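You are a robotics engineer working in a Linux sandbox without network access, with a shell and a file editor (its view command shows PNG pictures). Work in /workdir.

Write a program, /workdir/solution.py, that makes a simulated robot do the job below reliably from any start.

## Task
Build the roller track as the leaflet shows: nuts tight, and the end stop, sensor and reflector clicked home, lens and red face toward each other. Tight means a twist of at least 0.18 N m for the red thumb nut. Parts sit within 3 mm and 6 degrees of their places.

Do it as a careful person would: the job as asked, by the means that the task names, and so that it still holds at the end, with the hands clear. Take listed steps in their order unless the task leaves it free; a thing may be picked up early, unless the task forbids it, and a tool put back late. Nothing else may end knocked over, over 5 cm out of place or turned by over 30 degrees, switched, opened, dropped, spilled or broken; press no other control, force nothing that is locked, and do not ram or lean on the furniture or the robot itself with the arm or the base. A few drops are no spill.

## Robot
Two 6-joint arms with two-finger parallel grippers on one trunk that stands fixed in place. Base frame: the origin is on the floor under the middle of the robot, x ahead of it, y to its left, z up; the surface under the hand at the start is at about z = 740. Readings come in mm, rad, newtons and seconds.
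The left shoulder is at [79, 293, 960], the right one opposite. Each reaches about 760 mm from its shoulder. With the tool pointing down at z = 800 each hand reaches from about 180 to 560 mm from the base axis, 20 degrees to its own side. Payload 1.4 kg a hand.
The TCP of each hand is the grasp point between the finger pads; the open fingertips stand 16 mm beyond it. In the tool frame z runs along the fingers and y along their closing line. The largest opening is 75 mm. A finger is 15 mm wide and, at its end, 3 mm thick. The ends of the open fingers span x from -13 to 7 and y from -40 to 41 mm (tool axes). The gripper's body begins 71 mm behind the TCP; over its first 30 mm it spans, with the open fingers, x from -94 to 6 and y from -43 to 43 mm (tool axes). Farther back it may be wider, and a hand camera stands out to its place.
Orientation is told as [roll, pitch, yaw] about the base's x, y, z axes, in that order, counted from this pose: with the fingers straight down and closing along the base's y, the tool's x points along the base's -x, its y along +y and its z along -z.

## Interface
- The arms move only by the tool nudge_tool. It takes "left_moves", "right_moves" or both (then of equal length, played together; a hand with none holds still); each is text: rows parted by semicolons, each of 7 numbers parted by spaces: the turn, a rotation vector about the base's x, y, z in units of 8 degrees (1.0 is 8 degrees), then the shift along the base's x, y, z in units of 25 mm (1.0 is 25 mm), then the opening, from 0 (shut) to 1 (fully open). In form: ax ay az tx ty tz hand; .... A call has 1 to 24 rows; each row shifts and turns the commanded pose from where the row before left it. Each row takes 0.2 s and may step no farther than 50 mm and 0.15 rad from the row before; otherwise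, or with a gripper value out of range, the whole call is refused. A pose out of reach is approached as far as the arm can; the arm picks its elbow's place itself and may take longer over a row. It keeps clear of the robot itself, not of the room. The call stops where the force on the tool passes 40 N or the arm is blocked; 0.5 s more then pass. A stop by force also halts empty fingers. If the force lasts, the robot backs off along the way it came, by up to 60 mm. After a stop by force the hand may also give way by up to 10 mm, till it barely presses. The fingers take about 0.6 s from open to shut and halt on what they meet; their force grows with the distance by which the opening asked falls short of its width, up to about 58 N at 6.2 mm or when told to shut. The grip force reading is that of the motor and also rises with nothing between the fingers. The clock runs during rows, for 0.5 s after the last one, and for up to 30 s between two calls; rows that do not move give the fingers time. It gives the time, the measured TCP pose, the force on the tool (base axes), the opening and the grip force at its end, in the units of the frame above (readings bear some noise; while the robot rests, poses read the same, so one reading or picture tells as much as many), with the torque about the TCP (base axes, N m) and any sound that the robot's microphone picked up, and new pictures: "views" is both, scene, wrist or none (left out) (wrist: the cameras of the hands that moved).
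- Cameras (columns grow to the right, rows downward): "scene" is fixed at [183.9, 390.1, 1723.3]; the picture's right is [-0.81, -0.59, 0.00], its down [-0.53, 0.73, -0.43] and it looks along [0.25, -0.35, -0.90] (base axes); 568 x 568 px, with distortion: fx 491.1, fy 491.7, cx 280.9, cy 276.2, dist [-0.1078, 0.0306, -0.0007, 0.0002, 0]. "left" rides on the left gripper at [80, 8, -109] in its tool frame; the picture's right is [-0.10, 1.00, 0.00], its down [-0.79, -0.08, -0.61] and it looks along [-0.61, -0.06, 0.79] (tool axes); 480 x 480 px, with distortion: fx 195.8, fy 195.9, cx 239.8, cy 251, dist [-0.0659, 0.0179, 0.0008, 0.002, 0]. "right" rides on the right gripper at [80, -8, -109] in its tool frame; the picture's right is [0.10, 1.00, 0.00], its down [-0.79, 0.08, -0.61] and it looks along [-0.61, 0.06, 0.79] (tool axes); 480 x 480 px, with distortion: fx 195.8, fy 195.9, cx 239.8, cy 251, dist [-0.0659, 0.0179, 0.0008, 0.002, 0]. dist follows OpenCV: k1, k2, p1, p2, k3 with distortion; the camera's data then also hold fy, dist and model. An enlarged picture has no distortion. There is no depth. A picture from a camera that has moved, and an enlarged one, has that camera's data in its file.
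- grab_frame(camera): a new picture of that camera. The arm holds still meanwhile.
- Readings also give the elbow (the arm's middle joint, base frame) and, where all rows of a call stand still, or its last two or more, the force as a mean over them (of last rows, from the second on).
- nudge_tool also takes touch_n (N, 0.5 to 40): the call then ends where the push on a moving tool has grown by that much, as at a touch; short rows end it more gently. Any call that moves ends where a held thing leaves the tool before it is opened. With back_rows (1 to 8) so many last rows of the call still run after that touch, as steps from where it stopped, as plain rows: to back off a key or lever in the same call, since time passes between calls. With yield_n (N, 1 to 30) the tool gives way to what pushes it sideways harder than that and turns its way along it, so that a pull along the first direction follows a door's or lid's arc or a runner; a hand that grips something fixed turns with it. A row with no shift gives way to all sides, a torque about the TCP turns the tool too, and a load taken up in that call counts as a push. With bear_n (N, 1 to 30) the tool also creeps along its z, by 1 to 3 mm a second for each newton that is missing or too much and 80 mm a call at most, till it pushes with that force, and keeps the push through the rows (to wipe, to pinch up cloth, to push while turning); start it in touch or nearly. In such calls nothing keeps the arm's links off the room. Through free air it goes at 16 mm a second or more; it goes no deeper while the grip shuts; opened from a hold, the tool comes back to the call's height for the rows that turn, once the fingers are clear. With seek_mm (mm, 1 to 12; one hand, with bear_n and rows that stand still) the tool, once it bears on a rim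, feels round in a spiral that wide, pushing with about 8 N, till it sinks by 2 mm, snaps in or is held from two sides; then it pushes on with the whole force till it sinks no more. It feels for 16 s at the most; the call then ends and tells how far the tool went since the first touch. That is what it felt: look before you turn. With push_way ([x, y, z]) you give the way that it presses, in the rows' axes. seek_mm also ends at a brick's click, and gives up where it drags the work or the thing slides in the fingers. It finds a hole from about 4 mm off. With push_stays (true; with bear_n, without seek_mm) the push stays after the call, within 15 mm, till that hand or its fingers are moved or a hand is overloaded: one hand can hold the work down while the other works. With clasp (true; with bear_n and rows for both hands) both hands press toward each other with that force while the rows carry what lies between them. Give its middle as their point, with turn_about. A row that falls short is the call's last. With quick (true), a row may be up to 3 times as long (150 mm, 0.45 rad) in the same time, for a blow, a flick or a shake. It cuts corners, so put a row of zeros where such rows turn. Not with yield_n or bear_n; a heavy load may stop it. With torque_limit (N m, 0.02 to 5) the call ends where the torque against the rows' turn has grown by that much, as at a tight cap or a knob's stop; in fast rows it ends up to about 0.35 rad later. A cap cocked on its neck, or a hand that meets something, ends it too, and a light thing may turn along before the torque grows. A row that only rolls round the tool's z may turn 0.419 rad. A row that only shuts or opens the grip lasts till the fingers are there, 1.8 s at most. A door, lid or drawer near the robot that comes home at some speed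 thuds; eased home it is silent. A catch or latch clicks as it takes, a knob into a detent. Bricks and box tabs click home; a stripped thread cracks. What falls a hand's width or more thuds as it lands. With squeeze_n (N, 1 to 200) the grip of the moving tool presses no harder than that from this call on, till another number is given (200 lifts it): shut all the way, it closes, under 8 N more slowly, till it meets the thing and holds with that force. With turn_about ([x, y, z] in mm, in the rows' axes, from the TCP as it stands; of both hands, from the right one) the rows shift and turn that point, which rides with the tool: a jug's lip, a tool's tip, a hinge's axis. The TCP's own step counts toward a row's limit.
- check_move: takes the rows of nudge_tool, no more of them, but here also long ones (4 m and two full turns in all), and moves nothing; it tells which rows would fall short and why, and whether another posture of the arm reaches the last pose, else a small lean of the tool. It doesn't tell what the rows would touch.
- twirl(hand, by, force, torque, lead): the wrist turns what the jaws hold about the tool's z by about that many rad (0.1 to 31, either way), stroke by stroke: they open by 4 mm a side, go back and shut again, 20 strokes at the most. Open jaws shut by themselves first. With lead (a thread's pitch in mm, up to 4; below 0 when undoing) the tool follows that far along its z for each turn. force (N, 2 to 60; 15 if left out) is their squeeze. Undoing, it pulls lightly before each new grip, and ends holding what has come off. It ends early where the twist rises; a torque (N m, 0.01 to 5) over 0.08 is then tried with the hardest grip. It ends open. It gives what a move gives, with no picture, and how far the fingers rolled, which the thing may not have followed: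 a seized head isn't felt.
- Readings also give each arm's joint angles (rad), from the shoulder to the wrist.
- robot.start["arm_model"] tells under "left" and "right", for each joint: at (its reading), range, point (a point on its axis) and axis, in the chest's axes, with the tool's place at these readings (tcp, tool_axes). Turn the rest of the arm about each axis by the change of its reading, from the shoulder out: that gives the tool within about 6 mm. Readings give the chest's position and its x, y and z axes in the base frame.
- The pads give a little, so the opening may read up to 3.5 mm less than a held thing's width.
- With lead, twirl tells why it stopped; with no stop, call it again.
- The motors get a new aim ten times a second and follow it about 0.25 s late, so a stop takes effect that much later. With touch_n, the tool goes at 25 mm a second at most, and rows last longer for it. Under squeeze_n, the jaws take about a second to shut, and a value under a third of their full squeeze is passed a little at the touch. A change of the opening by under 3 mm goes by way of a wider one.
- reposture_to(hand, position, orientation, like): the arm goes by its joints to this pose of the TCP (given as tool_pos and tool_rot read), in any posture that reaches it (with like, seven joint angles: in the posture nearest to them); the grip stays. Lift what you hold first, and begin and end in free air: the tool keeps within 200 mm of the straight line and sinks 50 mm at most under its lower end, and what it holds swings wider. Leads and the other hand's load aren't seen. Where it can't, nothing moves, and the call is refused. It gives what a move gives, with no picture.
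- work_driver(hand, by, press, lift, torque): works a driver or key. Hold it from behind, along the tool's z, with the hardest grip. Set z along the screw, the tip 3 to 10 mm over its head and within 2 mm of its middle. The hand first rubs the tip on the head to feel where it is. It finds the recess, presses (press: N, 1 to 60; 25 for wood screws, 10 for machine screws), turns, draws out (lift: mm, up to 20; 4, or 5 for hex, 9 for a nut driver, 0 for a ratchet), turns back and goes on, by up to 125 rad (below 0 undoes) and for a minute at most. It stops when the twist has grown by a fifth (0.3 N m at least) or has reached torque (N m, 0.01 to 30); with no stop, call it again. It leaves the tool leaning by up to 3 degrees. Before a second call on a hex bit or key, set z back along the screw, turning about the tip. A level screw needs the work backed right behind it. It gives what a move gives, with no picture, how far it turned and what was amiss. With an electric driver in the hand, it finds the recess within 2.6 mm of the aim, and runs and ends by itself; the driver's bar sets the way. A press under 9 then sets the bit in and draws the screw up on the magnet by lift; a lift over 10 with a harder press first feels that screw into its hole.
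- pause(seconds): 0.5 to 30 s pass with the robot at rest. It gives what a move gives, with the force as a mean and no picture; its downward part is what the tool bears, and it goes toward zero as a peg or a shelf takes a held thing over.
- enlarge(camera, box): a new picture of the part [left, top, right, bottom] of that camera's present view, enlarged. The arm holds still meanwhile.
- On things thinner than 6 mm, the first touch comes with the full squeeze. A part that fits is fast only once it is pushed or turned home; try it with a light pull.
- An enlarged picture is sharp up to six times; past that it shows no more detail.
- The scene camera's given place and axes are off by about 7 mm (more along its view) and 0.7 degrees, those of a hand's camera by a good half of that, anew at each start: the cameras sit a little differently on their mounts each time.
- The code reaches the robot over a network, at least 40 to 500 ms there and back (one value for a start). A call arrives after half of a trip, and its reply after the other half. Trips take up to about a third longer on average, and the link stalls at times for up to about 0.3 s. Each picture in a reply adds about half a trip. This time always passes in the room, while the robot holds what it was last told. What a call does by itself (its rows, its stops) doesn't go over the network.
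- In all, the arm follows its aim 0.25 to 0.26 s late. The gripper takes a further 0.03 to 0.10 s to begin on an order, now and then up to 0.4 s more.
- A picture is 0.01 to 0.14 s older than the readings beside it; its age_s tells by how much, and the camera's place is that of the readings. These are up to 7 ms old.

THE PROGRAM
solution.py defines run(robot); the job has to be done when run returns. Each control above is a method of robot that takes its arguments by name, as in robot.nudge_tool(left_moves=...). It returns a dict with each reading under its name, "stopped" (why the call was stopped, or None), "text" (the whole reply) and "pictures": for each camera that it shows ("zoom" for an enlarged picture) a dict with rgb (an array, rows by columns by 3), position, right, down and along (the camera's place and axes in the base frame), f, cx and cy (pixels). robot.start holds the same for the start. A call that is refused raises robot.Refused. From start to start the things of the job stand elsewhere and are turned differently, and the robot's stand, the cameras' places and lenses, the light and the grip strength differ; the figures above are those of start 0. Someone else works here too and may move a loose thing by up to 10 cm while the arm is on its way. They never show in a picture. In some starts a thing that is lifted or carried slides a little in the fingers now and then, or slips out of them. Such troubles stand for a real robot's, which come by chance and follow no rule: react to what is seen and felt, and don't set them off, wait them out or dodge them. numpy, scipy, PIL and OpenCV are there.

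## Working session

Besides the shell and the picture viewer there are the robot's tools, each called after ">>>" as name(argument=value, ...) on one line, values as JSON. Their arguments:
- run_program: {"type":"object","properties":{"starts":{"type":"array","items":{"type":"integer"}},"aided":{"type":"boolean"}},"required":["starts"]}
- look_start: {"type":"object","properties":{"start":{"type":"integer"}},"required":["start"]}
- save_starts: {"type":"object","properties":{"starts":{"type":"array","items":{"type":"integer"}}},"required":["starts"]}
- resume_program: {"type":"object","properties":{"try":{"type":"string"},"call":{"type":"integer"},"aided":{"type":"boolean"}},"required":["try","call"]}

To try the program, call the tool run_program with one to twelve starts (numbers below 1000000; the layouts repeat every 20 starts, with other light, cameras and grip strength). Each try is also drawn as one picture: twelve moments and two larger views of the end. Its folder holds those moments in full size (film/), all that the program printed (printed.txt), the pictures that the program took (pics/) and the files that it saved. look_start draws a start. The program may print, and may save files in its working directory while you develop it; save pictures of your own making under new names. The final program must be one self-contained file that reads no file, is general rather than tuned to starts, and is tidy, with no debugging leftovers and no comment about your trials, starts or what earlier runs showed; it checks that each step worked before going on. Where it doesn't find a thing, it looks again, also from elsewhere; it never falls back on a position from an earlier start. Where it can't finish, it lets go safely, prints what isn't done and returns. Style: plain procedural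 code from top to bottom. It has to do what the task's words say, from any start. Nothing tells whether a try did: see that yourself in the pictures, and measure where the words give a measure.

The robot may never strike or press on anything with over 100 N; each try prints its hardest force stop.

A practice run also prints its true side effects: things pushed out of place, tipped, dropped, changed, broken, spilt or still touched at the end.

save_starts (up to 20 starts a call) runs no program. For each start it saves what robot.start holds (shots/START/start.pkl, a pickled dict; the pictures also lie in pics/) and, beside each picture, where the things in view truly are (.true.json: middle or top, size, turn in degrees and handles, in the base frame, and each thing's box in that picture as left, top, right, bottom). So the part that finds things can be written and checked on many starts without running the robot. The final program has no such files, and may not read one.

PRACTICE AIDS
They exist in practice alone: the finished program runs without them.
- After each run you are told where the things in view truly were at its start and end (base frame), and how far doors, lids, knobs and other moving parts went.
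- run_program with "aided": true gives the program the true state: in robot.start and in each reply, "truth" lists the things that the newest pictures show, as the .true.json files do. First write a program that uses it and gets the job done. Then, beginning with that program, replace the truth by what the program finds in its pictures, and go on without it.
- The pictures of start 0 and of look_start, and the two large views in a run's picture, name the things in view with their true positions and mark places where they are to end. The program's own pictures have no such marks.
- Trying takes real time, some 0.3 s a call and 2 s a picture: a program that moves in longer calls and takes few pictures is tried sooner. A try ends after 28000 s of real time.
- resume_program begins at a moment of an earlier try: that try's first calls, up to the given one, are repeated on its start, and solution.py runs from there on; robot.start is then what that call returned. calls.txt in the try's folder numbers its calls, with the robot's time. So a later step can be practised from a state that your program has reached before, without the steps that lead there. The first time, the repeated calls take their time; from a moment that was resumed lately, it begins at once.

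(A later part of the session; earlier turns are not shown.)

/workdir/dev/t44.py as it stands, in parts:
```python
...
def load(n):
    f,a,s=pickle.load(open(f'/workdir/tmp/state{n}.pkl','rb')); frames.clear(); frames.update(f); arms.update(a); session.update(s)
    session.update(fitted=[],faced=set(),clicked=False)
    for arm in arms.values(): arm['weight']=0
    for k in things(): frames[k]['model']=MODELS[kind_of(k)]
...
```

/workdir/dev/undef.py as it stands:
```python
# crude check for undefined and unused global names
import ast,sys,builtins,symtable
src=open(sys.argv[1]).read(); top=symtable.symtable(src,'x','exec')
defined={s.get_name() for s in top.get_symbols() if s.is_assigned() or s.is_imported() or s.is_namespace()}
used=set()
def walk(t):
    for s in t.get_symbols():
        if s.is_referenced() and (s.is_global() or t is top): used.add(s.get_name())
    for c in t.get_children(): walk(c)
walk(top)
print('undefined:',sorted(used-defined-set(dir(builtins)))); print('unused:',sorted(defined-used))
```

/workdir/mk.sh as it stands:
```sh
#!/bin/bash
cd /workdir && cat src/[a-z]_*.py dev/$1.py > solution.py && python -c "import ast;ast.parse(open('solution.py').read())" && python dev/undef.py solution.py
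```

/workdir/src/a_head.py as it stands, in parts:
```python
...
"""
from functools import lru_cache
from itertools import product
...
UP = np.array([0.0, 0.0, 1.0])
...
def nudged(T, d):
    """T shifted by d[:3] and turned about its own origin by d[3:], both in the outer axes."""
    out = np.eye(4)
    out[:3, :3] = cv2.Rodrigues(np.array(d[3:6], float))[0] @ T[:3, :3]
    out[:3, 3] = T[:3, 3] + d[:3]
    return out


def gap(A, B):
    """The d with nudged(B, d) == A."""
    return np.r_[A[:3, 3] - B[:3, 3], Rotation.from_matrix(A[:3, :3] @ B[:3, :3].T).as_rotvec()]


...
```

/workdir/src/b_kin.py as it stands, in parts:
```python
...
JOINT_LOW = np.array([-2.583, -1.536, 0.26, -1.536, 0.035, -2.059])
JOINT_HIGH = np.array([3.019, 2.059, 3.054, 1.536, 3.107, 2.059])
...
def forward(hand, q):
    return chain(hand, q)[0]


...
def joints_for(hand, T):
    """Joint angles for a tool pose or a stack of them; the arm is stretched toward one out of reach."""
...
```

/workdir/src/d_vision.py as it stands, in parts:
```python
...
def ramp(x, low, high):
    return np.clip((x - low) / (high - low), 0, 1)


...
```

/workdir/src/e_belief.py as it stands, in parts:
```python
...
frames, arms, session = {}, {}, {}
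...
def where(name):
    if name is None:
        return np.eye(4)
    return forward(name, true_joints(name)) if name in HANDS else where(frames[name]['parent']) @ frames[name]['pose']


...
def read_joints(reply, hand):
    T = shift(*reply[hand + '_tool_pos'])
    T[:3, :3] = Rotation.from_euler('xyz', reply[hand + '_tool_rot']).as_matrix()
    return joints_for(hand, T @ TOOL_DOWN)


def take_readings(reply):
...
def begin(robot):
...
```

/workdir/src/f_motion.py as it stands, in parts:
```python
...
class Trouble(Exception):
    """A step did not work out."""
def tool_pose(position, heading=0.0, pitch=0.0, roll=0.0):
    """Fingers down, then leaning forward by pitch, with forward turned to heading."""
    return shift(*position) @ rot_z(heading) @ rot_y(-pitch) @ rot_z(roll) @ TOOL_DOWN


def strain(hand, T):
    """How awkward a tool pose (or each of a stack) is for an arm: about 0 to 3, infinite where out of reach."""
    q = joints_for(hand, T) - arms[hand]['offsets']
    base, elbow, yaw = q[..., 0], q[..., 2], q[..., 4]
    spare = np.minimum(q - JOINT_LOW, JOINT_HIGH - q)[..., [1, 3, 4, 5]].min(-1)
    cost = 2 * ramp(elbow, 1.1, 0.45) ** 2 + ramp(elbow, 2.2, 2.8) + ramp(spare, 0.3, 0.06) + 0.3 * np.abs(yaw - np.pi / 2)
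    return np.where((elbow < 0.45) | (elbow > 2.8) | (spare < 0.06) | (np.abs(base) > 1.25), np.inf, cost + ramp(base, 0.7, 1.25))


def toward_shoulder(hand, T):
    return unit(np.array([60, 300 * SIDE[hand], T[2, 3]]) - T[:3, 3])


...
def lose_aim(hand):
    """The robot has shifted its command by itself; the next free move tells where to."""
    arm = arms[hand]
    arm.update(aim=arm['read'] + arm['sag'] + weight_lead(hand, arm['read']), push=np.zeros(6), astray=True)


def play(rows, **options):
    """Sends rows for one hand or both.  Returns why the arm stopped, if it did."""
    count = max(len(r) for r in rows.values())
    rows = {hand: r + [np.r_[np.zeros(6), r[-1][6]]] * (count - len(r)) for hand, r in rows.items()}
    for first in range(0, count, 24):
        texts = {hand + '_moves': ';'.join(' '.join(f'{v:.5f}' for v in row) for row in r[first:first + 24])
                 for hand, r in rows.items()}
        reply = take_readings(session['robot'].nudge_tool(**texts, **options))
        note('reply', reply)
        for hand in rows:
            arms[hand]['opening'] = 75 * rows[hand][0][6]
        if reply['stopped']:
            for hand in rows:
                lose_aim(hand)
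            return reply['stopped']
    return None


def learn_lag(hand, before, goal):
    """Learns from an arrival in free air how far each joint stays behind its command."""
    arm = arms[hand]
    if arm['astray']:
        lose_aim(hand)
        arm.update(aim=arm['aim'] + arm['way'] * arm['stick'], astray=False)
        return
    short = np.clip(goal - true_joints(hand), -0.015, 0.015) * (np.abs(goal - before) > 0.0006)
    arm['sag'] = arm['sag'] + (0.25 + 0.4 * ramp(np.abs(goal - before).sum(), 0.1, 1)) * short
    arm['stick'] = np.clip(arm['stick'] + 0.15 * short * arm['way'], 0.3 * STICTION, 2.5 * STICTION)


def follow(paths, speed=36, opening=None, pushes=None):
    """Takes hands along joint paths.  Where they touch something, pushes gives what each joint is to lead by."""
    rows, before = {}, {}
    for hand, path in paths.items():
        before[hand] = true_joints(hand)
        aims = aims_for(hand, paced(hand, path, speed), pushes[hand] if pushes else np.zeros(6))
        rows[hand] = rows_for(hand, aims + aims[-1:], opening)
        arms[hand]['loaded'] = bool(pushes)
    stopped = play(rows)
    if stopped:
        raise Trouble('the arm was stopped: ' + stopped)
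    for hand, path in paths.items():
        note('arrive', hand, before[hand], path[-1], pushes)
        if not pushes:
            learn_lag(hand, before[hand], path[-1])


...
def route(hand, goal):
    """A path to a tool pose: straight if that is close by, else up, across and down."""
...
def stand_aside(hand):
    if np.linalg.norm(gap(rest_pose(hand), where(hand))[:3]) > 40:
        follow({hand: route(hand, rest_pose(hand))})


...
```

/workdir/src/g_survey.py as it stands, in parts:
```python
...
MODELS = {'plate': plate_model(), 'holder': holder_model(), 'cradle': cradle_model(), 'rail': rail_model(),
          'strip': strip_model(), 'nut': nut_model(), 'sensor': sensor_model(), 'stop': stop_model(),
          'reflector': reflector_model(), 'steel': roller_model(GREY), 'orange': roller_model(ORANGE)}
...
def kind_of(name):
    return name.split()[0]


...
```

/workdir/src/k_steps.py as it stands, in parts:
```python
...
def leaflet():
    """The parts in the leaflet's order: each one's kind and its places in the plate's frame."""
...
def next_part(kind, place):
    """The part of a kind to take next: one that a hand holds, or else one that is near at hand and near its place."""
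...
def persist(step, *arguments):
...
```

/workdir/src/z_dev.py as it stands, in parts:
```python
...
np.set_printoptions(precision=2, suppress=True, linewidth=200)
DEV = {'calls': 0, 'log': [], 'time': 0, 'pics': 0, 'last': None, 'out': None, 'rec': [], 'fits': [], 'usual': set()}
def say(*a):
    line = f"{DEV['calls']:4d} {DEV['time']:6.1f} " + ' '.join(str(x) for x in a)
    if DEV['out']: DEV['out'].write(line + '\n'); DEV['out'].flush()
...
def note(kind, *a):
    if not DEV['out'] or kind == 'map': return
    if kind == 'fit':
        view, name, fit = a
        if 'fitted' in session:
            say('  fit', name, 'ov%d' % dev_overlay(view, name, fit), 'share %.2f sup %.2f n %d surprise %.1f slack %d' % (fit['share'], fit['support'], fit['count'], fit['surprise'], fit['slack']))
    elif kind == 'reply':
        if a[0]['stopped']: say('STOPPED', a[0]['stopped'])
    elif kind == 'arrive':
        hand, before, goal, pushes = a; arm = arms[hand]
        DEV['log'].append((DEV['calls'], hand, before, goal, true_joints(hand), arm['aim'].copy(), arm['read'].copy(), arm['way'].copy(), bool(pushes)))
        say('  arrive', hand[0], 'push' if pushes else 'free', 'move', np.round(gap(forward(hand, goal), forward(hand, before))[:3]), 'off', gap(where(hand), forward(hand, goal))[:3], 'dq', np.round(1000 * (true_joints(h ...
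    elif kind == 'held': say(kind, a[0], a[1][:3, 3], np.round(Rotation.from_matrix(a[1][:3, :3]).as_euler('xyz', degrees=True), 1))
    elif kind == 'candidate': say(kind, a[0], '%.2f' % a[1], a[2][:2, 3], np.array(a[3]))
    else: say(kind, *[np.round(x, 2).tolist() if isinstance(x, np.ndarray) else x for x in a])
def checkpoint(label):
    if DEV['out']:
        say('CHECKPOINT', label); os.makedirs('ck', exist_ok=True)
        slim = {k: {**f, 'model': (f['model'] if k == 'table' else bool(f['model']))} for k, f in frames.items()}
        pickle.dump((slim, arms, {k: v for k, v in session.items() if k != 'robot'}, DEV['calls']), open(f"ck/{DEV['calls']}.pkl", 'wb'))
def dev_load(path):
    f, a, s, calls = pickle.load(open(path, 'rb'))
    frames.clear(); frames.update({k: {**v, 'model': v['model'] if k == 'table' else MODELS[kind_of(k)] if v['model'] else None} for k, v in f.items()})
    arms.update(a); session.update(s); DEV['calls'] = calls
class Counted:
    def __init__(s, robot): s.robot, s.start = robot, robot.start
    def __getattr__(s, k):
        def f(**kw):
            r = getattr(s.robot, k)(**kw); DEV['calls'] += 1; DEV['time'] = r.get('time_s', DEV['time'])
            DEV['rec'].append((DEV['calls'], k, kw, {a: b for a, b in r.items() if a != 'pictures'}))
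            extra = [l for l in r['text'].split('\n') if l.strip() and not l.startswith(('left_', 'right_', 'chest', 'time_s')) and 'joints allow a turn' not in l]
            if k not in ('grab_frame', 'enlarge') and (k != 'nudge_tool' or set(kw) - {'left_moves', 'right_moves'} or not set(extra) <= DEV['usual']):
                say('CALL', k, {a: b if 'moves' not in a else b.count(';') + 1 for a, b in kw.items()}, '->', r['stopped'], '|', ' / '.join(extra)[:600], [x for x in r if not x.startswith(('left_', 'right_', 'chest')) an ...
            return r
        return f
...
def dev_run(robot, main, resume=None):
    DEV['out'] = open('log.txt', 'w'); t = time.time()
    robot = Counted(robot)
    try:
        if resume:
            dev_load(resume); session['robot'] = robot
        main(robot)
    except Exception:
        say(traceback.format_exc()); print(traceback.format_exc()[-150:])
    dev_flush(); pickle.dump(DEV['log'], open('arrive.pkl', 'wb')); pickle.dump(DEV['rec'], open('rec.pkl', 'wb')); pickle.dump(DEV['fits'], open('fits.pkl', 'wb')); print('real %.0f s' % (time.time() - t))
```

```bash
cd /workdir && awk '$1>=48' runs/017_start2/log.txt | grep -v -e '  fit' | cut -c1-330
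```

```text
  49   66.3   arrive l free move [ -1.   1. -36.] off [ 1.26 -2.17  4.43] dq [ 2 -7 -4  2  0  8] F [-1.5  1.3  1.2]
  49   66.3   arrive r free move [  0.  -1. -35.] off [ 0.56 -0.81  0.52] dq [-1  1 -5  5  2 -2] F [1.5 0.8 1.1]
  52   68.1 plate [-139.09, -1.12, -3.64, 0.0, -0.0, -0.0]
  53   70.7   arrive l push move [-40.  -0.  -1.] off [16.08 -1.76  1.19] dq [ -6  -4   5 -62  27   5] F [10.3 -0.7  0.7]
  53   70.7   arrive r push move [-40.  -0.  -1.] off [18.92  0.02  1.08] dq [ -3   0  -2 -72  20  -4] F [9.1 0.1 0.2]
  55   70.7 plate [-119.79, -0.05, -4.16, 0.0, -0.0, -0.01]
  56   73.9   arrive l push move [-40.   0.  -1.] off [ 9.73 -1.83  1.67] dq [  0   5 -13 -20  24   6] F [10.6 -0.5  0.4]
  56   73.9   arrive r push move [-41.   0.  -1.] off [10.06 -0.29  1.27] dq [ -2   3  -8 -29  13  -1] F [11.5  0.5 -0.1]
  58   73.9 plate [-91.75, 0.77, -4.52, 0.0, -0.0, -0.01]
  59   77.1   arrive l push move [-40.   1.  -2.] off [ 4.82 -1.99  2.18] dq [  2  -2  -5 -12  14   3] F [ 9.5 -0.7  0.7]
  59   77.1   arrive r push move [-40.   0.  -2.] off [ 4.17 -0.68  1.62] dq [ -4  -3  -1 -12   2  -6] F [10.7 -0.8 -0.5]
  61   77.1 plate [-57.74, 1.51, -4.74, 0.0, -0.0, -0.0]
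  62   80.4   arrive l push move [-40.   1.  -3.] off [ 3.6  -1.61  3.58] dq [ 2 -5 -7  0 11  2] F [10.7 -1.6  2. ]
  62   80.4   arrive r push move [-40.   1.  -4.] off [ 3.75 -0.25  2.81] dq [ 0 -4 -7  1  8 -2] F [ 9.  -1.   0.7]
  64   80.4 plate [-22.62, 1.07, -4.78, 0.0, -0.0, -0.0]
  65   83.0   arrive l push move [-23.   1.  -5.] off [ 6.59 -0.87  4.96] dq [-2 -9 -5 -8 18 -7] F [10.   0.3  2.8]
  65   83.0   arrive r push move [-23.   1.  -5.] off [6.59 0.06 4.62] dq [ -1 -10  -7  -6  12   3] F [10.7 -1.1  1.4]
  67   83.0 plate [-7.5, 0.07, -4.84, 0.0, -0.01, 0.0]
  68   85.0   arrive l push move [-8. -0. -5.] off [ 7.02 -0.32  5.1 ] dq [ -5 -10  -4 -10  16  -9] F [12.  -2.5  2.9]
  68   85.0   arrive r push move [-8. -0. -5.] off [ 6.54 -0.14  4.7 ] dq [ -4 -11  -5  -8   7  -2] F [10.8 -0.7  5.6]
  70   85.0 plate [-7.04, 0.13, -4.9, 0.0, -0.01, 0.0]
  71   87.0   arrive l push move [-8. -0. -5.] off [ 6.62 -0.36  5.13] dq [-5 -7 -9 -1 14 -1] F [11.9 -1.7  3.2]
  71   87.0   arrive r push move [-7. -0. -5.] off [ 5.58 -0.2   3.87] dq [-2 -6 -9 -1 10 -2] F [10.1 -2.1  5.9]
  73   87.0 plate [-6.8, 0.1, -4.78, 0.0, -0.01, 0.0]
  74   88.4 CALL nudge_tool {'left_moves': 4, 'right_moves': 4} -> None | left hand out of reach, approached as far as the arm can: row 1 (row 1: the arm would meet the robot's body; short by 3.0 mm and 0.017 rad) ['left hand out of reach, approached as far as the arm can']
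  74   88.4   arrive l push move [-8. -0. -5.] off [7.59 0.2  5.02] dq [-18   3 -31  25 -10 -19] F [11.7 -1.8  4.4]
  74   88.4   arrive r push move [-7. -0. -5.] off [7.63 0.34 6.06] dq [ -5   1 -37  36   7   4] F [10.  -2.1  5.4]
  76   88.4 plate [-6.97, -0.0, -4.85, 0.0, -0.01, 0.0]
  77   90.2 CALL nudge_tool {'left_moves': 4, 'right_moves': 4} -> None | left hand out of reach, approached as far as the arm can: row 3 (row 3: the arm would meet the robot's body; short by 4.0 mm and 0.0 rad) ['left hand out of reach, approached as far as the arm can']
  77   90.2   arrive l push move [-8. -0. -5.] off [7.6  0.19 5.18] dq [-19   3 -33  27 -11 -19] F [10.4 -1.8  4.4]
  77   90.2   arrive r push move [-7. -0. -5.] off [ 5.22 -0.3   4.15] dq [ -4  -2 -20  17   6  -1] F [ 9.1 -1.6  6.8]
  79   90.2 plate [-6.7, 0.14, -4.8, 0.0, -0.01, 0.0]
  80   91.8 CALL nudge_tool {'left_moves': 4, 'right_moves': 4} -> None | right hand out of reach, approached as far as the arm can: row 2 (row 2: the arm would meet the robot's body; short by 4.0 mm and 0.0 rad) ['right hand out of reach, approached as far as the arm can']
  80   91.8   arrive l push move [-7. -0. -5.] off [7.37 0.09 5.28] dq [-18   2 -31  25 -11 -19] F [11.3 -1.   3.1]
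  80   91.8   arrive r push move [-7. -0. -5.] off [7.6  0.27 5.85] dq [ -9   0 -35  33  -2  -6] F [ 8.8 -1.2  7.3]
  82   91.8 plate [-6.8, -0.02, -4.8, 0.0, -0.01, 0.0]
  83   93.5 CALL nudge_tool {'left_moves': 4, 'right_moves': 4} -> None | right hand out of reach, approached as far as the arm can: row 2 (row 2: the arm would meet the robot's body; short by 4.0 mm and 0.0 rad) ['right hand out of reach, approached as far as the arm can']
  83   93.5   arrive l push move [-7. -0. -5.] off [7.45 0.23 5.11] dq [-18   3 -32  26 -11 -19] F [11.8 -1.4  2.8]
  83   93.5   arrive r push move [-7. -0. -5.] off [7.43 0.45 5.64] dq [-10   3 -40  39  -5  -7] F [ 8.2 -2.6  4.1]
  85   93.5 plate [-6.77, 0.0, -4.81, 0.0, -0.01, 0.0]
  86   95.3 CALL nudge_tool {'left_moves': 4, 'right_moves': 4} -> None | left hand out of reach, approached as far as the arm can: row 3 (row 3: the arm would meet the robot's body; short by 4.0 mm and 0.0 rad) / right hand out of reach, approached as far as the arm can: row 3 (row 3: the arm would meet the robot's body; short 
  86   95.3   arrive l push move [-7. -0. -5.] off [7.31 0.24 5.14] dq [-18   3 -32  27 -11 -19] F [11.9 -2.1  3.9]
  86   95.3   arrive r push move [-7. -0. -5.] off [6.73 0.15 5.27] dq [-10   3 -40  42  -5  -6] F [ 8.8 -1.5  4.1]
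  89   97.3   arrive l push move [0. 0. 0.] off [ 2.76 -0.58  3.56] dq [ -34   41 -102  125  -72  -30] F [-5.5  4.9 -3.4]
  89   97.3   arrive r push move [0. 0. 0.] off [1.79 1.04 2.98] dq [-14  38 -94 132 -26   4] F [-4.3 -2.6 -3.2]
  90   98.8 CALL nudge_tool {'left_moves': 2, 'right_moves': 2} -> None | right hand out of reach, approached as far as the arm can: row 1 (row 1: the arm can't take that pose from this posture; short by 0.0 mm and 0.07 rad) ['right hand out of reach, approached as far as the arm can']
  91   99.8   arrive l push move [0. 0. 0.] off [23.07 -8.11 18.82] dq [ -38   33 -142  101  -41  -40] F [-2.7  2.1  0.5]
  91   99.8   arrive r push move [0. 0. 0.] off [22.37  4.61 15.39] dq [ -21   73 -197  194  -18   -2] F [-4.5 -0.6 -0.3]
  92  102.2   arrive l free move [ 0. -0. 70.] off [22.11 -7.71 14.75] dq [ -34   87 -192  116  -43  -40] F [-0.3 -0.4 -1.6]
  92  102.2   arrive r free move [ 0.  0. 70.] off [24.12  4.09 12.02] dq [ -21  140 -236  176  -18   -3] F [-0.5 -0.7 -2.1]
  95  106.9   arrive l free move [-96. 420.  50.] off [23.28 -5.77 18.07] dq [  52   85 -164  102    0   36] F [3.5 0.9 0.6]
  97  111.3   arrive r free move [  16.   56. -107.] off [25.32  3.9  15.83] dq [ -11  138 -309  238   19    1] F [0.9 0.6 2.4]
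  98  115.0   arrive r push move [-25.  -4. -36.] off [21.24  6.88 10.11] dq [  -6  131 -280  218    3   -9] F [ 1.8  0.7 -0.6]
  99  117.6   arrive r push move [-21.  -7. -10.] off [19.06  7.16  2.96] dq [  -4  151 -285  216    0   -8] F [ 4.9  2.1 -0.7]
  99  117.6 press 5 [ 4.9  2.1 -0.7] [-23.95  -2.23 -11.21   0.06  -0.08   0.  ]
 100  120.1   arrive r push move [-19.  -7.  -3.] off [25.89 10.59 -0.03] dq [  -4  151 -280  177    0   -6] F [5.  1.7 1.8]
 100  120.1 press 10 [5.  1.7 1.8] [-33.1   -7.33 -19.08   0.03  -0.04   0.01]
 101  122.7   arrive r push move [-26. -11.   0.] off [28.02 11.48 -0.64] dq [  -4  151 -280  168    1   -6] F [5.7 1.4 5.5]
 101  122.7 press 15 [5.7 1.4 5.5] [-41.6  -11.57 -29.79   0.02  -0.01   0.01]
 102  125.6   arrive r push move [-28. -11.   1.] off [27.87 11.7  -1.22] dq [  -3  142 -262  150    1   -6] F [6.4 1.3 9.5]
 102  125.6 press 20 [6.4 1.3 9.5] [-48.05 -12.91 -40.44   0.02   0.03   0.  ]
 103  128.4   arrive r push move [-28. -12.   1.] off [27.9  11.8  -1.46] dq [  -3  146 -268  154    1   -6] F [ 6.1  1.5 15. ]
 103  128.4 press 25 [ 6.1  1.5 15. ] [-54.76 -16.02 -50.82   0.01   0.04   0.  ]
 104  131.3   arrive r push move [-28. -12.   1.] off [27.42 11.81 -1.9 ] dq [  -2  140 -255  143    1   -6] F [ 5.1  1.8 19. ]
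 104  131.3 press 30 [ 5.1  1.8 19. ] [-59.84 -18.54 -61.14   0.     0.06   0.  ]
 105  134.1   arrive r push move [-27. -12.   2.] off [25.61 10.94 -3.34] dq [  -2  138 -244  137    1   -6] F [ 5.3  1.9 22.6]
 105  134.1 press 35 [ 5.3  1.9 22.6] [-64.98 -20.76 -69.93  -0.01   0.08   0.  ]
 106  136.9   arrive r push move [-26. -11.   3.] off [27.52 11.86 -1.33] dq [  -2  143 -262  150    1   -6] F [ 6.1  1.1 14.2]
 106  136.9 press 25 [ 6.1  1.1 14.2] [-53.86 -16.05 -50.64   0.01   0.04   0.  ]
 107  139.8   arrive r push move [-28. -12.   1.] off [26.73 11.48  0.13] dq [  -2  160 -297  190    1   -6] F [6.5 2.3 2.6]
 107  139.8 press 10 [6.5 2.3 2.6] [-37.28  -8.29 -19.55   0.04  -0.03   0.01]
 108  142.7   arrive r push move [-27. -11.  -0.] off [20.68  8.58  9.82] dq [  -2  139 -292  227    1   -5] F [ 5.4  1.5 -0.9]
 108  142.7 press 2 [ 5.4  1.5 -0.9] [-22.98  -2.53 -11.4    0.06  -0.08   0.01]
 109  144.7   arrive r free move [-21.  -9.  30.] off [22.23  9.49 13.37] dq [  -2  147 -309  228    1   -5] F [6.  1.6 0. ]
 110  146.4   arrive r free move [-22.  -9.  17.] off [23.77 10.48 16.51] dq [  -2  148 -317  220    1   -3] F [5.2 2.8 0.5]
```

```bash
cd /workdir && cat > dev/r2.py <<'EOF'
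def main(robot):
    begin(robot); robot=robot.robot
    hand='left'
    stand_aside('right')
    follow({hand: route(hand, tool_pose((380,200,900),0,0,0))})
    def check(T):
        d=gap(T,forward(hand,arms[hand]['aim']))
        r=robot.check_move(left_moves=' '.join('%.4f'%v for v in np.r_[np.degrees(d[3:])/8,d[:3]/25,0.4]))
        return r['text']
    say(check(tool_pose((380,200,800),0,0,0))); say(check(tool_pose((200,100,800),0,0,0)))
    for z in (770,870):
      for y in (-120,0,100,200,300,400,520):
        for yaw,pitch,roll in ((0,0,0),(-70,0,0),(60,0,0),(None,25,0),(None,25,60)):
            lo,hi=140,400; why=''
            for k in range(5):
                x=(lo+hi)/2
                h=np.degrees(np.arctan2(y-300,x-60)) if yaw is None else yaw
                t=check(tool_pose((x,y,z),h,pitch,roll))
                if 'short' in t and 'none' not in t.lower()[:60] and ('body' in t or 'joint' in t or 'meet' in t): lo=x; why=t
                else: hi=x
            say(z,y,yaw,pitch,roll,'xmin %.0f'%hi,'strain %.1f'%strain(hand,tool_pose((hi,y,z),h,pitch,roll)),why.replace('\n',' / ')[:150])
def run(robot): dev_run(robot, main)
EOF
./mk.sh r2
```

```text
undefined: []
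unused: ['bear', 'bring_plate', 'build', 'find_everything', 'on_table', 'run', 'sigmas_of', 'wrap']
```

>>> run_program(starts=[2])

```text
start 2: the program ran to its end; ended at 48 s after 354 calls; force stops 0; side effects: none; picture: runs/018_start2/film.png
truly, at the start (base frame, mm): notched rail middle [575.0, 289.0, 757.0], turned -88.0 degrees; guide strip middle [562.0, -432.0, 746.0], turned 89.0 degrees; notched rail middle [643.0, 306.0, 757.0], turned -87.0 degrees; guide strip middle [742.0, -462.0, 746.0], turned 64.0 degrees; steel roller middle [446.0, 310.0, 760.0], turned -98.0 degrees; steel roller middle [457.0, 381.0, 760.0], turned -98.0 degrees; steel roller middle [425.0, 169.0, 760.0], turned -98.0 degrees; steel roller middle [441.0, 275.0, 760.0], turned -98.0 degrees; orange roller middle [430.0, 203.0, 760.0], turned -98.0 degrees; steel roller middle [436.0, 240.0, 760.0], turned -98.0 degrees; orange roller middle [451.0, 346.0, 760.0], turned -98.0 degrees; red thumb nut middle [372.0, -554.0, 747.0], turned 15.0 degrees; red thumb nut middle [639.0, -332.0, 747.0], turned -146.0 degrees; red thumb nut middle [634.0, -509.0, 747.0], turned 100.0 degrees; red thumb nut middle [427.0, -522.0, 747.0], turned 79.0 degrees; end stop middle [429.0, -455.0, 776.0], turned -83.0 degrees
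truly, at the end (base frame, mm): notched rail middle [575.0, 289.0, 757.0], turned -88.0 degrees; guide strip middle [562.0, -432.0, 746.0], turned 89.0 degrees; notched rail middle [643.0, 306.0, 757.0], turned -87.0 degrees; guide strip middle [742.0, -462.0, 746.0], turned 64.0 degrees; steel roller middle [446.0, 310.0, 760.0], turned -98.0 degrees; steel roller middle [457.0, 381.0, 760.0], turned -98.0 degrees; steel roller middle [425.0, 169.0, 760.0], turned -98.0 degrees; steel roller middle [441.0, 275.0, 760.0], turned -98.0 degrees; orange roller middle [430.0, 203.0, 760.0], turned -98.0 degrees; steel roller middle [436.0, 240.0, 760.0], turned -98.0 degrees; orange roller middle [451.0, 346.0, 760.0], turned -98.0 degrees; red thumb nut middle [372.0, -554.0, 747.0], turned 15.0 degrees; red thumb nut middle [639.0, -332.0, 747.0], turned -146.0 degrees; red thumb nut middle [634.0, -509.0, 747.0], turned 100.0 degrees; red thumb nut middle [427.0, -522.0, 747.0], turned 79.0 degrees; end stop middle [429.0, -455.0, 776.0], turned -83.0 degrees
real 64 s
```

```bash
cd /workdir && grep -v arrive runs/018_start2/log.txt | cut -c12-215 | sed 's/left hand//; s/out of reach, approached as far as the arm can//; s/(1 is at the shoulder)//; s/ would fall short//' | cut -c1-120
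```

```text
 every row is in reach
 every row is in reach
 770 -120 0 0 0 xmin 172 strain 0.9 : row 1 (row 1: the arm would meet the robot's body; short by 11.0 mm and 0.0 rad; n
 770 -120 -70 0 0 xmin 229 strain 0.9 : row 1 (row 1: the arm would meet the robot's body; short by 7.0 mm and 0.017 rad
 770 -120 60 0 0 xmin 270 strain inf : row 1 (row 1: joint 6 at its end ; short by 6.0 mm and 0.017 rad; no clear postur
 770 -120 None 25 0 xmin 238 strain 0.9 : row 1 (row 1: the arm would meet the robot's body; short by 8.0 mm and 0.017 r
 770 -120 None 25 60 xmin 286 strain 0.5 : row 1 (row 1: the arm would meet the robot's body; short by 11.0 mm and 0.017
 770 0 0 0 0 xmin 172 strain 0.7 : row 1 (row 1: the arm would meet the robot's body; short by 13.0 mm and 0.0 rad; no c
 770 0 -70 0 0 xmin 229 strain 0.7 : row 1 (row 1: the arm would meet the robot's body; short by 5.0 mm and 0.017 rad; n
 770 0 60 0 0 xmin 221 strain inf : row 1 (row 1: the arm would meet the robot's body; short by 13.0 mm and 0.052 rad; n
 770 0 None 25 0 xmin 238 strain 0.7 : row 1 (row 1: the arm would meet the robot's body; short by 29.0 mm and 0.122 rad
 770 0 None 25 60 xmin 294 strain 0.2 : row 1 (row 1: the arm would meet the robot's body; short by 11.0 mm and 0.017 ra
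 770 100 0 0 0 xmin 172 strain 0.7 : row 1 (row 1: the arm would meet the robot's body; short by 12.0 mm and 0.0 rad; no
 770 100 -70 0 0 xmin 229 strain 0.4 : row 1 (row 1: the arm would meet the robot's body; short by 4.0 mm and 0.017 rad;
 770 100 60 0 0 xmin 221 strain 0.5 : row 1 (row 1: the arm would meet the robot's body; short by 10.0 mm and 0.052 rad;
 770 100 None 25 0 xmin 270 strain 0.7 : row 1 (row 1: the arm would meet the robot's body; short by 17.0 mm and 0.07 ra
 770 100 None 25 60 xmin 302 strain 0.5 : row 1 (row 1: the arm would meet the robot's body; short by 6.0 mm and 0.017 r
 770 200 0 0 0 xmin 189 strain 0.7 : row 1 (row 1: the arm would meet the robot's body; short by 5.0 mm and 0.0 rad; no 
 770 200 -70 0 0 xmin 229 strain 0.5 : row 1 (row 1: the arm would meet the robot's body; short by 4.0 mm and 0.017 rad;
 770 200 60 0 0 xmin 221 strain 0.8 : row 1 (row 1: the arm would meet the robot's body; short by 9.0 mm and 0.052 rad; 
 770 200 None 25 0 xmin 302 strain 0.7 : row 1 (row 1: the arm would meet the robot's body; short by 5.0 mm and 0.017 ra
 770 200 None 25 60 xmin 302 strain 0.9 : row 1 (row 1: the arm would meet the robot's body; short by 5.0 mm and 0.035 r
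 770 300 0 0 0 xmin 213 strain 0.8 : row 1 (row 1: the arm would meet the robot's body; short by 3.0 mm and 0.0 rad; ano
 770 300 -70 0 0 xmin 229 strain 0.8 : row 1 (row 1: the arm would meet the robot's body; short by 4.0 mm and 0.017 rad;
 770 300 60 0 0 xmin 221 strain 0.8 : row 1 (row 1: the arm would meet the robot's body; short by 10.0 mm and 0.052 rad;
 770 300 None 25 0 xmin 311 strain 0.8 : row 1 (row 1: the arm would meet the robot's body; short by 10.0 mm and 0.017 r
 770 300 None 25 60 xmin 278 strain inf : row 1 (row 1: the arm would meet the robot's body; short by 10.0 mm and 0.052 
 770 400 0 0 0 xmin 172 strain 0.8 : row 1 (row 1: the arm would meet the robot's body; short by 14.0 mm and 0.0 rad; no
 770 400 -70 0 0 xmin 229 strain 0.8 : row 1 (row 1: the arm would meet the robot's body; short by 5.0 mm and 0.017 rad;
 770 400 60 0 0 xmin 221 strain 0.5 : row 1 (row 1: the arm would meet the robot's body; short by 13.0 mm and 0.052 rad;
 770 400 None 25 0 xmin 311 strain 0.7 : row 1 (row 1: the arm would meet the robot's body; short by 8.0 mm and 0.017 ra
 770 400 None 25 60 xmin 254 strain inf : row 1 (row 1: the arm would meet the robot's body; short by 6.0 mm and 0.035 r
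 770 520 0 0 0 xmin 156 strain 0.3 : row 1 (row 1: the arm would meet the robot's body; short by 39.0 mm and 0.0 rad; an
 770 520 -70 0 0 xmin 205 strain inf : row 1 (row 1: joint 6 at its end ; short by 4.0 mm and 0.017 rad; no clear postur
 770 520 60 0 0 xmin 148 strain 0.2 
 770 520 None 25 0 xmin 278 strain 0.4 : row 1 (row 1: the arm would meet the robot's body; short by 34.0 mm and 0.087 r
 770 520 None 25 60 xmin 205 strain 0.9 : row 1 (row 1: the arm would meet the robot's body; short by 96.0 mm and 0.524 
 870 -120 0 0 0 xmin 172 strain 0.9 : row 1 (row 1: the arm would meet the robot's body; short by 12.0 mm and 0.0 rad; n
 870 -120 -70 0 0 xmin 205 strain 1.6 : row 1 (row 1: the arm would meet the robot's body; short by 13.0 mm and 0.035 ra
 870 -120 60 0 0 xmin 270 strain inf : row 1 (row 1: joint 6 at its end ; short by 6.0 mm and 0.017 rad; no clear postur
 870 -120 None 25 0 xmin 205 strain 1.0 : row 1 (row 1: the arm would meet the robot's body; short by 10.0 mm and 0.035 
 870 -120 None 25 60 xmin 164 strain 1.0 : row 1 (row 1: the arm would meet the robot's body; short by 5.0 mm and 0.0 ra
 870 0 0 0 0 xmin 172 strain 0.7 : row 1 (row 1: the arm would meet the robot's body; short by 10.0 mm and 0.0 rad; no c
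 870 0 -70 0 0 xmin 205 strain 0.8 : row 1 (row 1: the arm would meet the robot's body; short by 10.0 mm and 0.052 rad; 
 870 0 60 0 0 xmin 197 strain inf : row 1 (row 1: the arm would meet the robot's body; short by 21.0 mm and 0.087 rad; n
 870 0 None 25 0 xmin 205 strain 0.8 : row 1 (row 1: the arm would meet the robot's body; short by 5.0 mm and 0.017 rad;
 870 0 None 25 60 xmin 164 strain 1.0 : row 1 (row 1: the arm would meet the robot's body; short by 9.0 mm and 0.017 rad
 870 100 0 0 0 xmin 172 strain 0.5 : row 1 (row 1: the arm would meet the robot's body; short by 11.0 mm and 0.0 rad; no
 870 100 -70 0 0 xmin 205 strain 0.5 : row 1 (row 1: the arm would meet the robot's body; short by 9.0 mm and 0.052 rad;
 870 100 60 0 0 xmin 205 strain 0.6 : row 1 (row 1: the arm would meet the robot's body; short by 7.0 mm and 0.035 rad; 
 870 100 None 25 0 xmin 197 strain 1.0 : row 1 (row 1: the arm would meet the robot's body; short by 10.0 mm and 0.052 r
 870 100 None 25 60 xmin 172 strain 1.0 : row 1 (row 1: the arm would meet the robot's body; short by 8.0 mm and 0.017 r
 870 200 0 0 0 xmin 172 strain 0.5 : row 1 (row 1: the arm would meet the robot's body; short by 9.0 mm and 0.0 rad; no 
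 870 200 -70 0 0 xmin 205 strain 0.4 : row 1 (row 1: the arm would meet the robot's body; short by 8.0 mm and 0.052 rad;
 870 200 60 0 0 xmin 205 strain 0.5 : row 1 (row 1: the arm would meet the robot's body; short by 7.0 mm and 0.035 rad; 
 870 200 None 25 0 xmin 246 strain 0.7 : row 1 (row 1: the arm would meet the robot's body; short by 9.0 mm and 0.035 ra
 870 200 None 25 60 xmin 189 strain 1.0 : row 1 (row 1: the arm would meet the robot's body; short by 5.0 mm and 0.017 r
 870 300 0 0 0 xmin 229 strain 0.3 : row 1 (row 1: the arm would meet the robot's body; short by 5.0 mm and 0.0 rad; no 
 870 300 -70 0 0 xmin 205 strain 0.6 : row 1 (row 1: the arm would meet the robot's body; short by 7.0 mm and 0.035 rad;
 870 300 60 0 0 xmin 205 strain 0.6 : row 1 (row 1: the arm would meet the robot's body; short by 8.0 mm and 0.035 rad; 
 870 300 None 25 0 xmin 270 strain 0.7 : row 1 (row 1: the arm would meet the robot's body; short by 11.0 mm and 0.035 r
 870 300 None 25 60 xmin 205 strain inf : row 1 (row 1: the arm would meet the robot's body; short by 6.0 mm and 0.035 r
 870 400 0 0 0 xmin 172 strain 0.5 : row 1 (row 1: the arm would meet the robot's body; short by 12.0 mm and 0.0 rad; no
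 870 400 -70 0 0 xmin 205 strain 0.6 : row 1 (row 1: the arm would meet the robot's body; short by 10.0 mm and 0.052 rad
 870 400 60 0 0 xmin 205 strain 0.3 : row 1 (row 1: the arm would meet the robot's body; short by 10.0 mm and 0.035 rad;
 870 400 None 25 0 xmin 254 strain 0.6 : row 1 (row 1: the arm would meet the robot's body; short by 9.0 mm and 0.017 ra
 870 400 None 25 60 xmin 205 strain 1.0 : row 1 (row 1: the arm would meet the robot's body; short by 13.0 mm and 0.087 
 870 520 0 0 0 xmin 148 strain 0.1 
 870 520 -70 0 0 xmin 205 strain inf : row 1 (row 1: joint 6 at its end ; short by 4.0 mm and 0.017 rad; no clear postur
 870 520 60 0 0 xmin 148 strain 0.0 
 870 520 None 25 0 xmin 148 strain 0.6 
 870 520 None 25 60 xmin 148 strain inf 
```

```bash
cd /workdir && head -3 runs/016_start2/calls.txt; tail -2 runs/016_start2/calls.txt; cp -r src tmp/src_015 && python - <<'EOF'
import re
def sub(path, old, new, count=1):
    s=open(path).read(); assert old in s, (path, old); open(path,'w').write(s.replace(old,new,count))
open('/workdir/dev/ed.py','w').write('''def sub(path, old, new, count=1):
    path='/workdir/src/'+path+'.py' if '/' not in path else path
    s=open(path).read(); assert s.count(old)>=1, (path, old); assert count!=1 or s.count(old)==1, ('many',path,old); open(path,'w').write(s.replace(old,new))
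def between(path, a, b, new):
    path='/workdir/src/'+path+'.py' if '/' not in path else path
    s=open(path).read(); i=s.index(a); j=s.index(b,i+1) if b else len(s); open(path,'w').write(s[:i]+new+s[j:])
''')
exec(open('/workdir/dev/ed.py').read())
sub('a_head','from functools import','import re\nfrom functools import')
between('f_motion','def strain','def toward_shoulder','''def strain(hand, T):
    """How awkward a tool pose (or each of a stack) is for an arm: about 0 to 3, infinite where out of reach."""
    q = joints_for(hand, T) - arms[hand]['offsets']
    base, elbow, yaw = q[..., 0], q[..., 2], q[..., 4]
    spare = np.minimum(q - JOINT_LOW, JOINT_HIGH - q)[..., [1, 3, 4, 5]].min(-1)
    off_trunk = T[..., 0, 3] - 190 * T[..., 0, 2] - 235 + 0.6 * np.maximum(T[..., 2, 3] - 790, 0)
    cost = 2 * ramp(elbow, 1.1, 0.45) ** 2 + ramp(elbow, 2.2, 2.8) + ramp(spare, 0.3, 0.06) + 0.3 * np.abs(yaw - np.pi / 2)
    cost = cost + ramp(base, 0.7, 1.25) + ramp(off_trunk, 35, 0)
    return np.where((elbow < 0.45) | (elbow > 2.8) | (spare < 0.06) | (np.abs(base) > 1.25) | (off_trunk < 0), np.inf, cost)


''')
between('f_motion','def play','def learn_lag','''def take_back(hand, rows):
    """These rows were not played after all."""
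    T = forward(hand, arms[hand]['aim'])
    for row in rows[::-1]:
        T = nudged(T, -np.r_[25 * row[3:6], np.radians(8 * row[:3])])
    arms[hand].update(aim=joints_for(hand, T), astray=True, loaded=True)


def play(rows, **options):
    """Sends rows for one hand or both, and returns the last reply."""
    count = max(len(r) for r in rows.values())
    rows = {hand: r + [np.r_[np.zeros(6), r[-1][6]]] * (count - len(r)) for hand, r in rows.items()}
    for first in range(0, count, 24):
        texts = {hand + '_moves': ';'.join(' '.join(f'{v:.5f}' for v in row) for row in r[first:first + 24])
                 for hand, r in rows.items()}
        reply = take_readings(session['robot'].nudge_tool(**texts, **options))
        short = re.search(r'out of reach.*?row (\\d+)', reply['text'])
        for hand in rows:
            arms[hand]['opening'] = 75 * rows[hand][0][6]
            if reply['stopped']:
                lose_aim(hand)
            elif short:
                take_back(hand, rows[hand][first + int(short[1]) - 1:])
        if short or (reply['stopped'] and not options):
            raise Trouble('the arm did not get there: ' + (reply['stopped'] or short[0]))
        if reply['stopped']:
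            break
    return reply


''')
sub('f_motion','''    stopped = play(rows)
    if stopped:
        raise Trouble('the arm was stopped: ' + stopped)
''','''    play(rows)
''')
between('z_dev','def checkpoint','class Counted','''def checkpoint(label):
    if DEV['out']:
        say('CHECKPOINT', label, 'resume at', DEV['moved']); os.makedirs('ck', exist_ok=True)
        slim = {k: {**f, 'model': (f['model'] if k == 'table' else bool(f['model']))} for k, f in frames.items()}
        pickle.dump((slim, arms, {k: v for k, v in session.items() if k != 'robot'}, DEV['moved']), open(f"ck/{DEV['moved']}.pkl", 'wb'))
def dev_load(robot):
    import glob
    q = np.r_[read_joints(robot.start, 'left'), read_joints(robot.start, 'right')]
    def far(path):
        a = pickle.load(open(path, 'rb'))[1]
        return np.abs(np.r_[a['left']['read'], a['right']['read']] - q).max()
    path = min(sorted(glob.glob('/workdir/runs/*/ck/*.pkl'), reverse=True), key=lambda p: round(far(p), 5))
    f, a, s, calls = pickle.load(open(path, 'rb'))
    frames.clear(); frames.update({k: {**v, 'model': v['model'] if k == 'table' else MODELS[kind_of(k)] if v['model'] else None} for k, v in f.items()})
    arms.update(a); session.update(s); DEV['calls'] = DEV['moved'] = calls; DEV['path'] = path
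    say('LOADED', path, far(path))
''')
sub('z_dev',"dev_load(resume); session","dev_load(robot); session")
sub('z_dev',"            DEV['rec'].append(","            if 'time_s' in r and 'left_tool_pos' in r: DEV['moved'] = DEV['calls']\n            DEV['rec'].append(")
sub('z_dev',"'rec': [],","'rec': [], 'moved': 0,")
sub('z_dev',"""    elif kind == 'reply':
        if a[0]['stopped']: say('STOPPED', a[0]['stopped'])
""","")
EOF
grep -h CHECKPOINT runs/015_start{3,5,8,12,0}/log.txt | grep 'rail . fitted'; for s in 3 5 8 12 0; do grep nudge runs/015_start$s/calls.txt | awk '{printf "%s ",$1}' | cut -c200-; echo; done
```

```text
1 2.6 s nudge_tool
2 2.8 s grab_frame
3 3.0 s grab_frame
112 145.1 s nudge_tool
113 147.6 s nudge_tool
 129  197.9 CHECKPOINT rail 1 fitted
 180  280.2 CHECKPOINT rail 2 fitted
 132  153.5 CHECKPOINT rail 1 fitted
 160  196.5 CHECKPOINT rail 2 fitted
 145  193.7 CHECKPOINT rail 2 fitted
 172  232.7 CHECKPOINT rail 1 fitted
 115  216.1 CHECKPOINT rail 1 fitted
 165  307.7 CHECKPOINT rail 2 fitted
 116  176.0 CHECKPOINT rail 1 fitted
 186  291.3 CHECKPOINT rail 2 fitted
 115 117 118 119 121 123 124 126 127 128 130 132 134 135 136 137 138 139 140 141 142 143 145 147 148 149 150 151 153 154 156 158 159 160 161 162 163 165 166 168 170 172 173 175 177 178 179 181 183 185 186 187 189 191 193 195 197 198 199 201 204 

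1 113 114 115 116 117 119 120 122 124 125 127 129 130 131 133 134 136 138 139 140 141 142 144 145 147 148 149 150 152 154 155 157 158 159 161 163 165 166 167 168 169 170 171 172 173 175 176 178 179 180 182 183 184 186 187 188 189 191 193 195 197 198 199 200 202 203 205 207 209 211 212 213 215 218 

 115 117 119 121 123 125 127 128 129 130 132 133 135 137 138 140 142 143 144 146 148 150 151 152 153 154 155 156 157 159 160 162 164 166 167 169 170 171 173 175 177 178 179 180 181 183 185 186 188 190 191 192 194 196 198 199 201 

 118 120 121 122 123 124 125 126 127 128 129 131 133 134 135 136 137 139 141 143 144 145 147 149 150 151 153 154 155 157 159 160 162 163 164 166 168 170 171 172 173 174 175 176 177 179 181 183 185 186 187 189 190 191 192 194 195 196 198 200 202 203 205 207 

115 117 119 121 122 123 124 125 126 128 129 131 132 133 134 135 137 139 141 142 143 144 145 146 148 150 151 152 154 155 156 158 160 161 163 165 166 167 168 170 172 173 174 176 178 179 181 183 184 185 187 189 191 192 193 194 195 196 197 199 201 202 203 204 206 208 209 210 212 214 215 217 219 220 221 222 224 226 227 228 229 
```

```bash
cd /workdir && cat > dev/r3.py <<'EOF'
def main(robot):
    steps=leaflet()
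    todo=steps[9:13] if 'start3' in DEV['path'] else steps[15:]
    for kind,places in todo:
        try: persist(fit_part, next_part(kind, places[0]), places)
        except Trouble as e: say('GAVE UP',e); break
def run(robot): dev_run(robot, main, True)
EOF
python - <<'EOF'
exec(open('/workdir/dev/ed.py').read())
sub('k_steps',"""        if reply['stopped']:
            break


def fit_part""","""        if reply['stopped']:
            break
    raise KeyError


def fit_part""")
EOF
./mk.sh r3
```

```text
undefined: []
unused: ['bear', 'begin', 'bring_plate', 'build', 'find_everything', 'on_table', 'run', 'sigmas_of', 'wrap']
```

>>> resume_program(try="015_start3", call=179)

```text
start 3: the program ran to its end; ended at 564 s after 173 calls; force stops 0; side effects: none; picture: runs/019_start3/film.png
truly, at the start (base frame, mm): notched rail middle [620.0, 411.0, 757.0], turned -80.0 degrees; guide strip middle [614.0, -284.0, 746.0], turned -85.0 degrees; notched rail middle [732.0, 413.0, 757.0], turned -91.0 degrees; guide strip middle [689.0, -302.0, 746.0], turned -84.0 degrees; steel roller middle [470.0, 443.0, 760.0], turned -101.0 degrees; steel roller middle [483.0, 514.0, 760.0], turned -101.0 degrees; steel roller middle [444.0, 302.0, 760.0], turned -101.0 degrees; steel roller middle [463.0, 408.0, 760.0], turned -101.0 degrees; orange roller middle [450.0, 337.0, 760.0], turned -101.0 degrees; steel roller middle [457.0, 373.0, 760.0], turned -101.0 degrees; orange roller middle [477.0, 478.0, 760.0], turned -101.0 degrees; red thumb nut middle [405.0, -258.0, 747.0], turned 15.0 degrees; red thumb nut middle [417.0, -99.0, 747.0], turned -89.0 degrees; red thumb nut middle [549.0, -430.0, 747.0], turned 40.0 degrees; red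 thumb nut middle [543.0, -221.0, 747.0], turned -170.0 degrees; end stop middle [475.0, -305.0, 776.0], turned -90.0 degrees
truly, at the end (base frame, mm): notched rail middle [453.0, 73.0, 769.0], turned 90.0 degrees; guide strip middle [452.0, 74.0, 792.0], turned 90.0 degrees; notched rail middle [329.0, 71.0, 767.0], turned 90.0 degrees; guide strip middle [550.0, -315.0, 746.0], turned -92.0 degrees; steel roller middle [470.0, 443.0, 760.0], turned -101.0 degrees; steel roller middle [483.0, 514.0, 760.0], turned -101.0 degrees; steel roller middle [444.0, 302.0, 760.0], turned -101.0 degrees; steel roller middle [463.0, 408.0, 760.0], turned -101.0 degrees; orange roller middle [450.0, 337.0, 760.0], turned -101.0 degrees; steel roller middle [457.0, 373.0, 760.0], turned -101.0 degrees; orange roller middle [477.0, 478.0, 760.0], turned -101.0 degrees; red thumb nut middle [405.0, -258.0, 747.0], turned 15.0 degrees; red thumb nut middle [402.0, -147.0, 747.0], turned -90.0 degrees; red thumb nut middle [450.0, 8.0, 805.0], turned 101.0 degrees; red thumb nut middle [357.0, -284.0, 747.0], turned 13.0 degrees; end stop middle [475.0, -305.0, 776.0], turned -90.0 degrees
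real 307 s
```

>>> resume_program(try="015_start5", call=159)

```text
start 5: the program ran to its end; ended at 220 s after 19 calls; force stops 0; side effects: track stop is still touched; picture: runs/020_start5/film.png
truly, at the start (base frame, mm): notched rail middle [566.0, 374.0, 757.0], turned -92.0 degrees; guide strip middle [590.0, -422.0, 746.0], turned 93.0 degrees; notched rail middle [642.0, 456.0, 757.0], turned 74.0 degrees; guide strip middle [754.0, -376.0, 746.0], turned 141.0 degrees; steel roller middle [437.0, 427.0, 760.0], turned -104.0 degrees; steel roller middle [455.0, 496.0, 760.0], turned -104.0 degrees; steel roller middle [402.0, 288.0, 760.0], turned -104.0 degrees; steel roller middle [428.0, 392.0, 760.0], turned -104.0 degrees; orange roller middle [411.0, 322.0, 760.0], turned -104.0 degrees; steel roller middle [420.0, 358.0, 760.0], turned -104.0 degrees; orange roller middle [446.0, 462.0, 760.0], turned -104.0 degrees; red thumb nut middle [519.0, -349.0, 747.0], turned 129.0 degrees; red thumb nut middle [562.0, -224.0, 747.0], turned -162.0 degrees; red thumb nut middle [349.0, -242.0, 747.0], turned -8.0 degrees; red thumb nut middle [500.0, -428.0, 747.0], turned -98.0 degrees; end stop middle [417.0, -326.0, 776.0], turned -91.0 degrees
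truly, at the end (base frame, mm): notched rail middle [500.0, 23.0, 769.0], turned 91.0 degrees; guide strip middle [590.0, -422.0, 746.0], turned 93.0 degrees; notched rail middle [375.0, 21.0, 769.0], turned -89.0 degrees; guide strip middle [754.0, -376.0, 746.0], turned 141.0 degrees; steel roller middle [437.0, 427.0, 760.0], turned -104.0 degrees; steel roller middle [455.0, 496.0, 760.0], turned -104.0 degrees; steel roller middle [402.0, 288.0, 760.0], turned -104.0 degrees; steel roller middle [428.0, 392.0, 760.0], turned -104.0 degrees; orange roller middle [411.0, 322.0, 760.0], turned -104.0 degrees; steel roller middle [420.0, 358.0, 760.0], turned -104.0 degrees; orange roller middle [446.0, 462.0, 760.0], turned -104.0 degrees; red thumb nut middle [519.0, -349.0, 747.0], turned 129.0 degrees; red thumb nut middle [562.0, -224.0, 747.0], turned -162.0 degrees; red thumb nut middle [349.0, -242.0, 747.0], turned -8.0 degrees; end stop middle [452.0, -131.0, 804.0], turned -89.0 degrees; red reflector middle [419.0, -191.0, 786.0], turned -91.0 degrees
real 32 s
```

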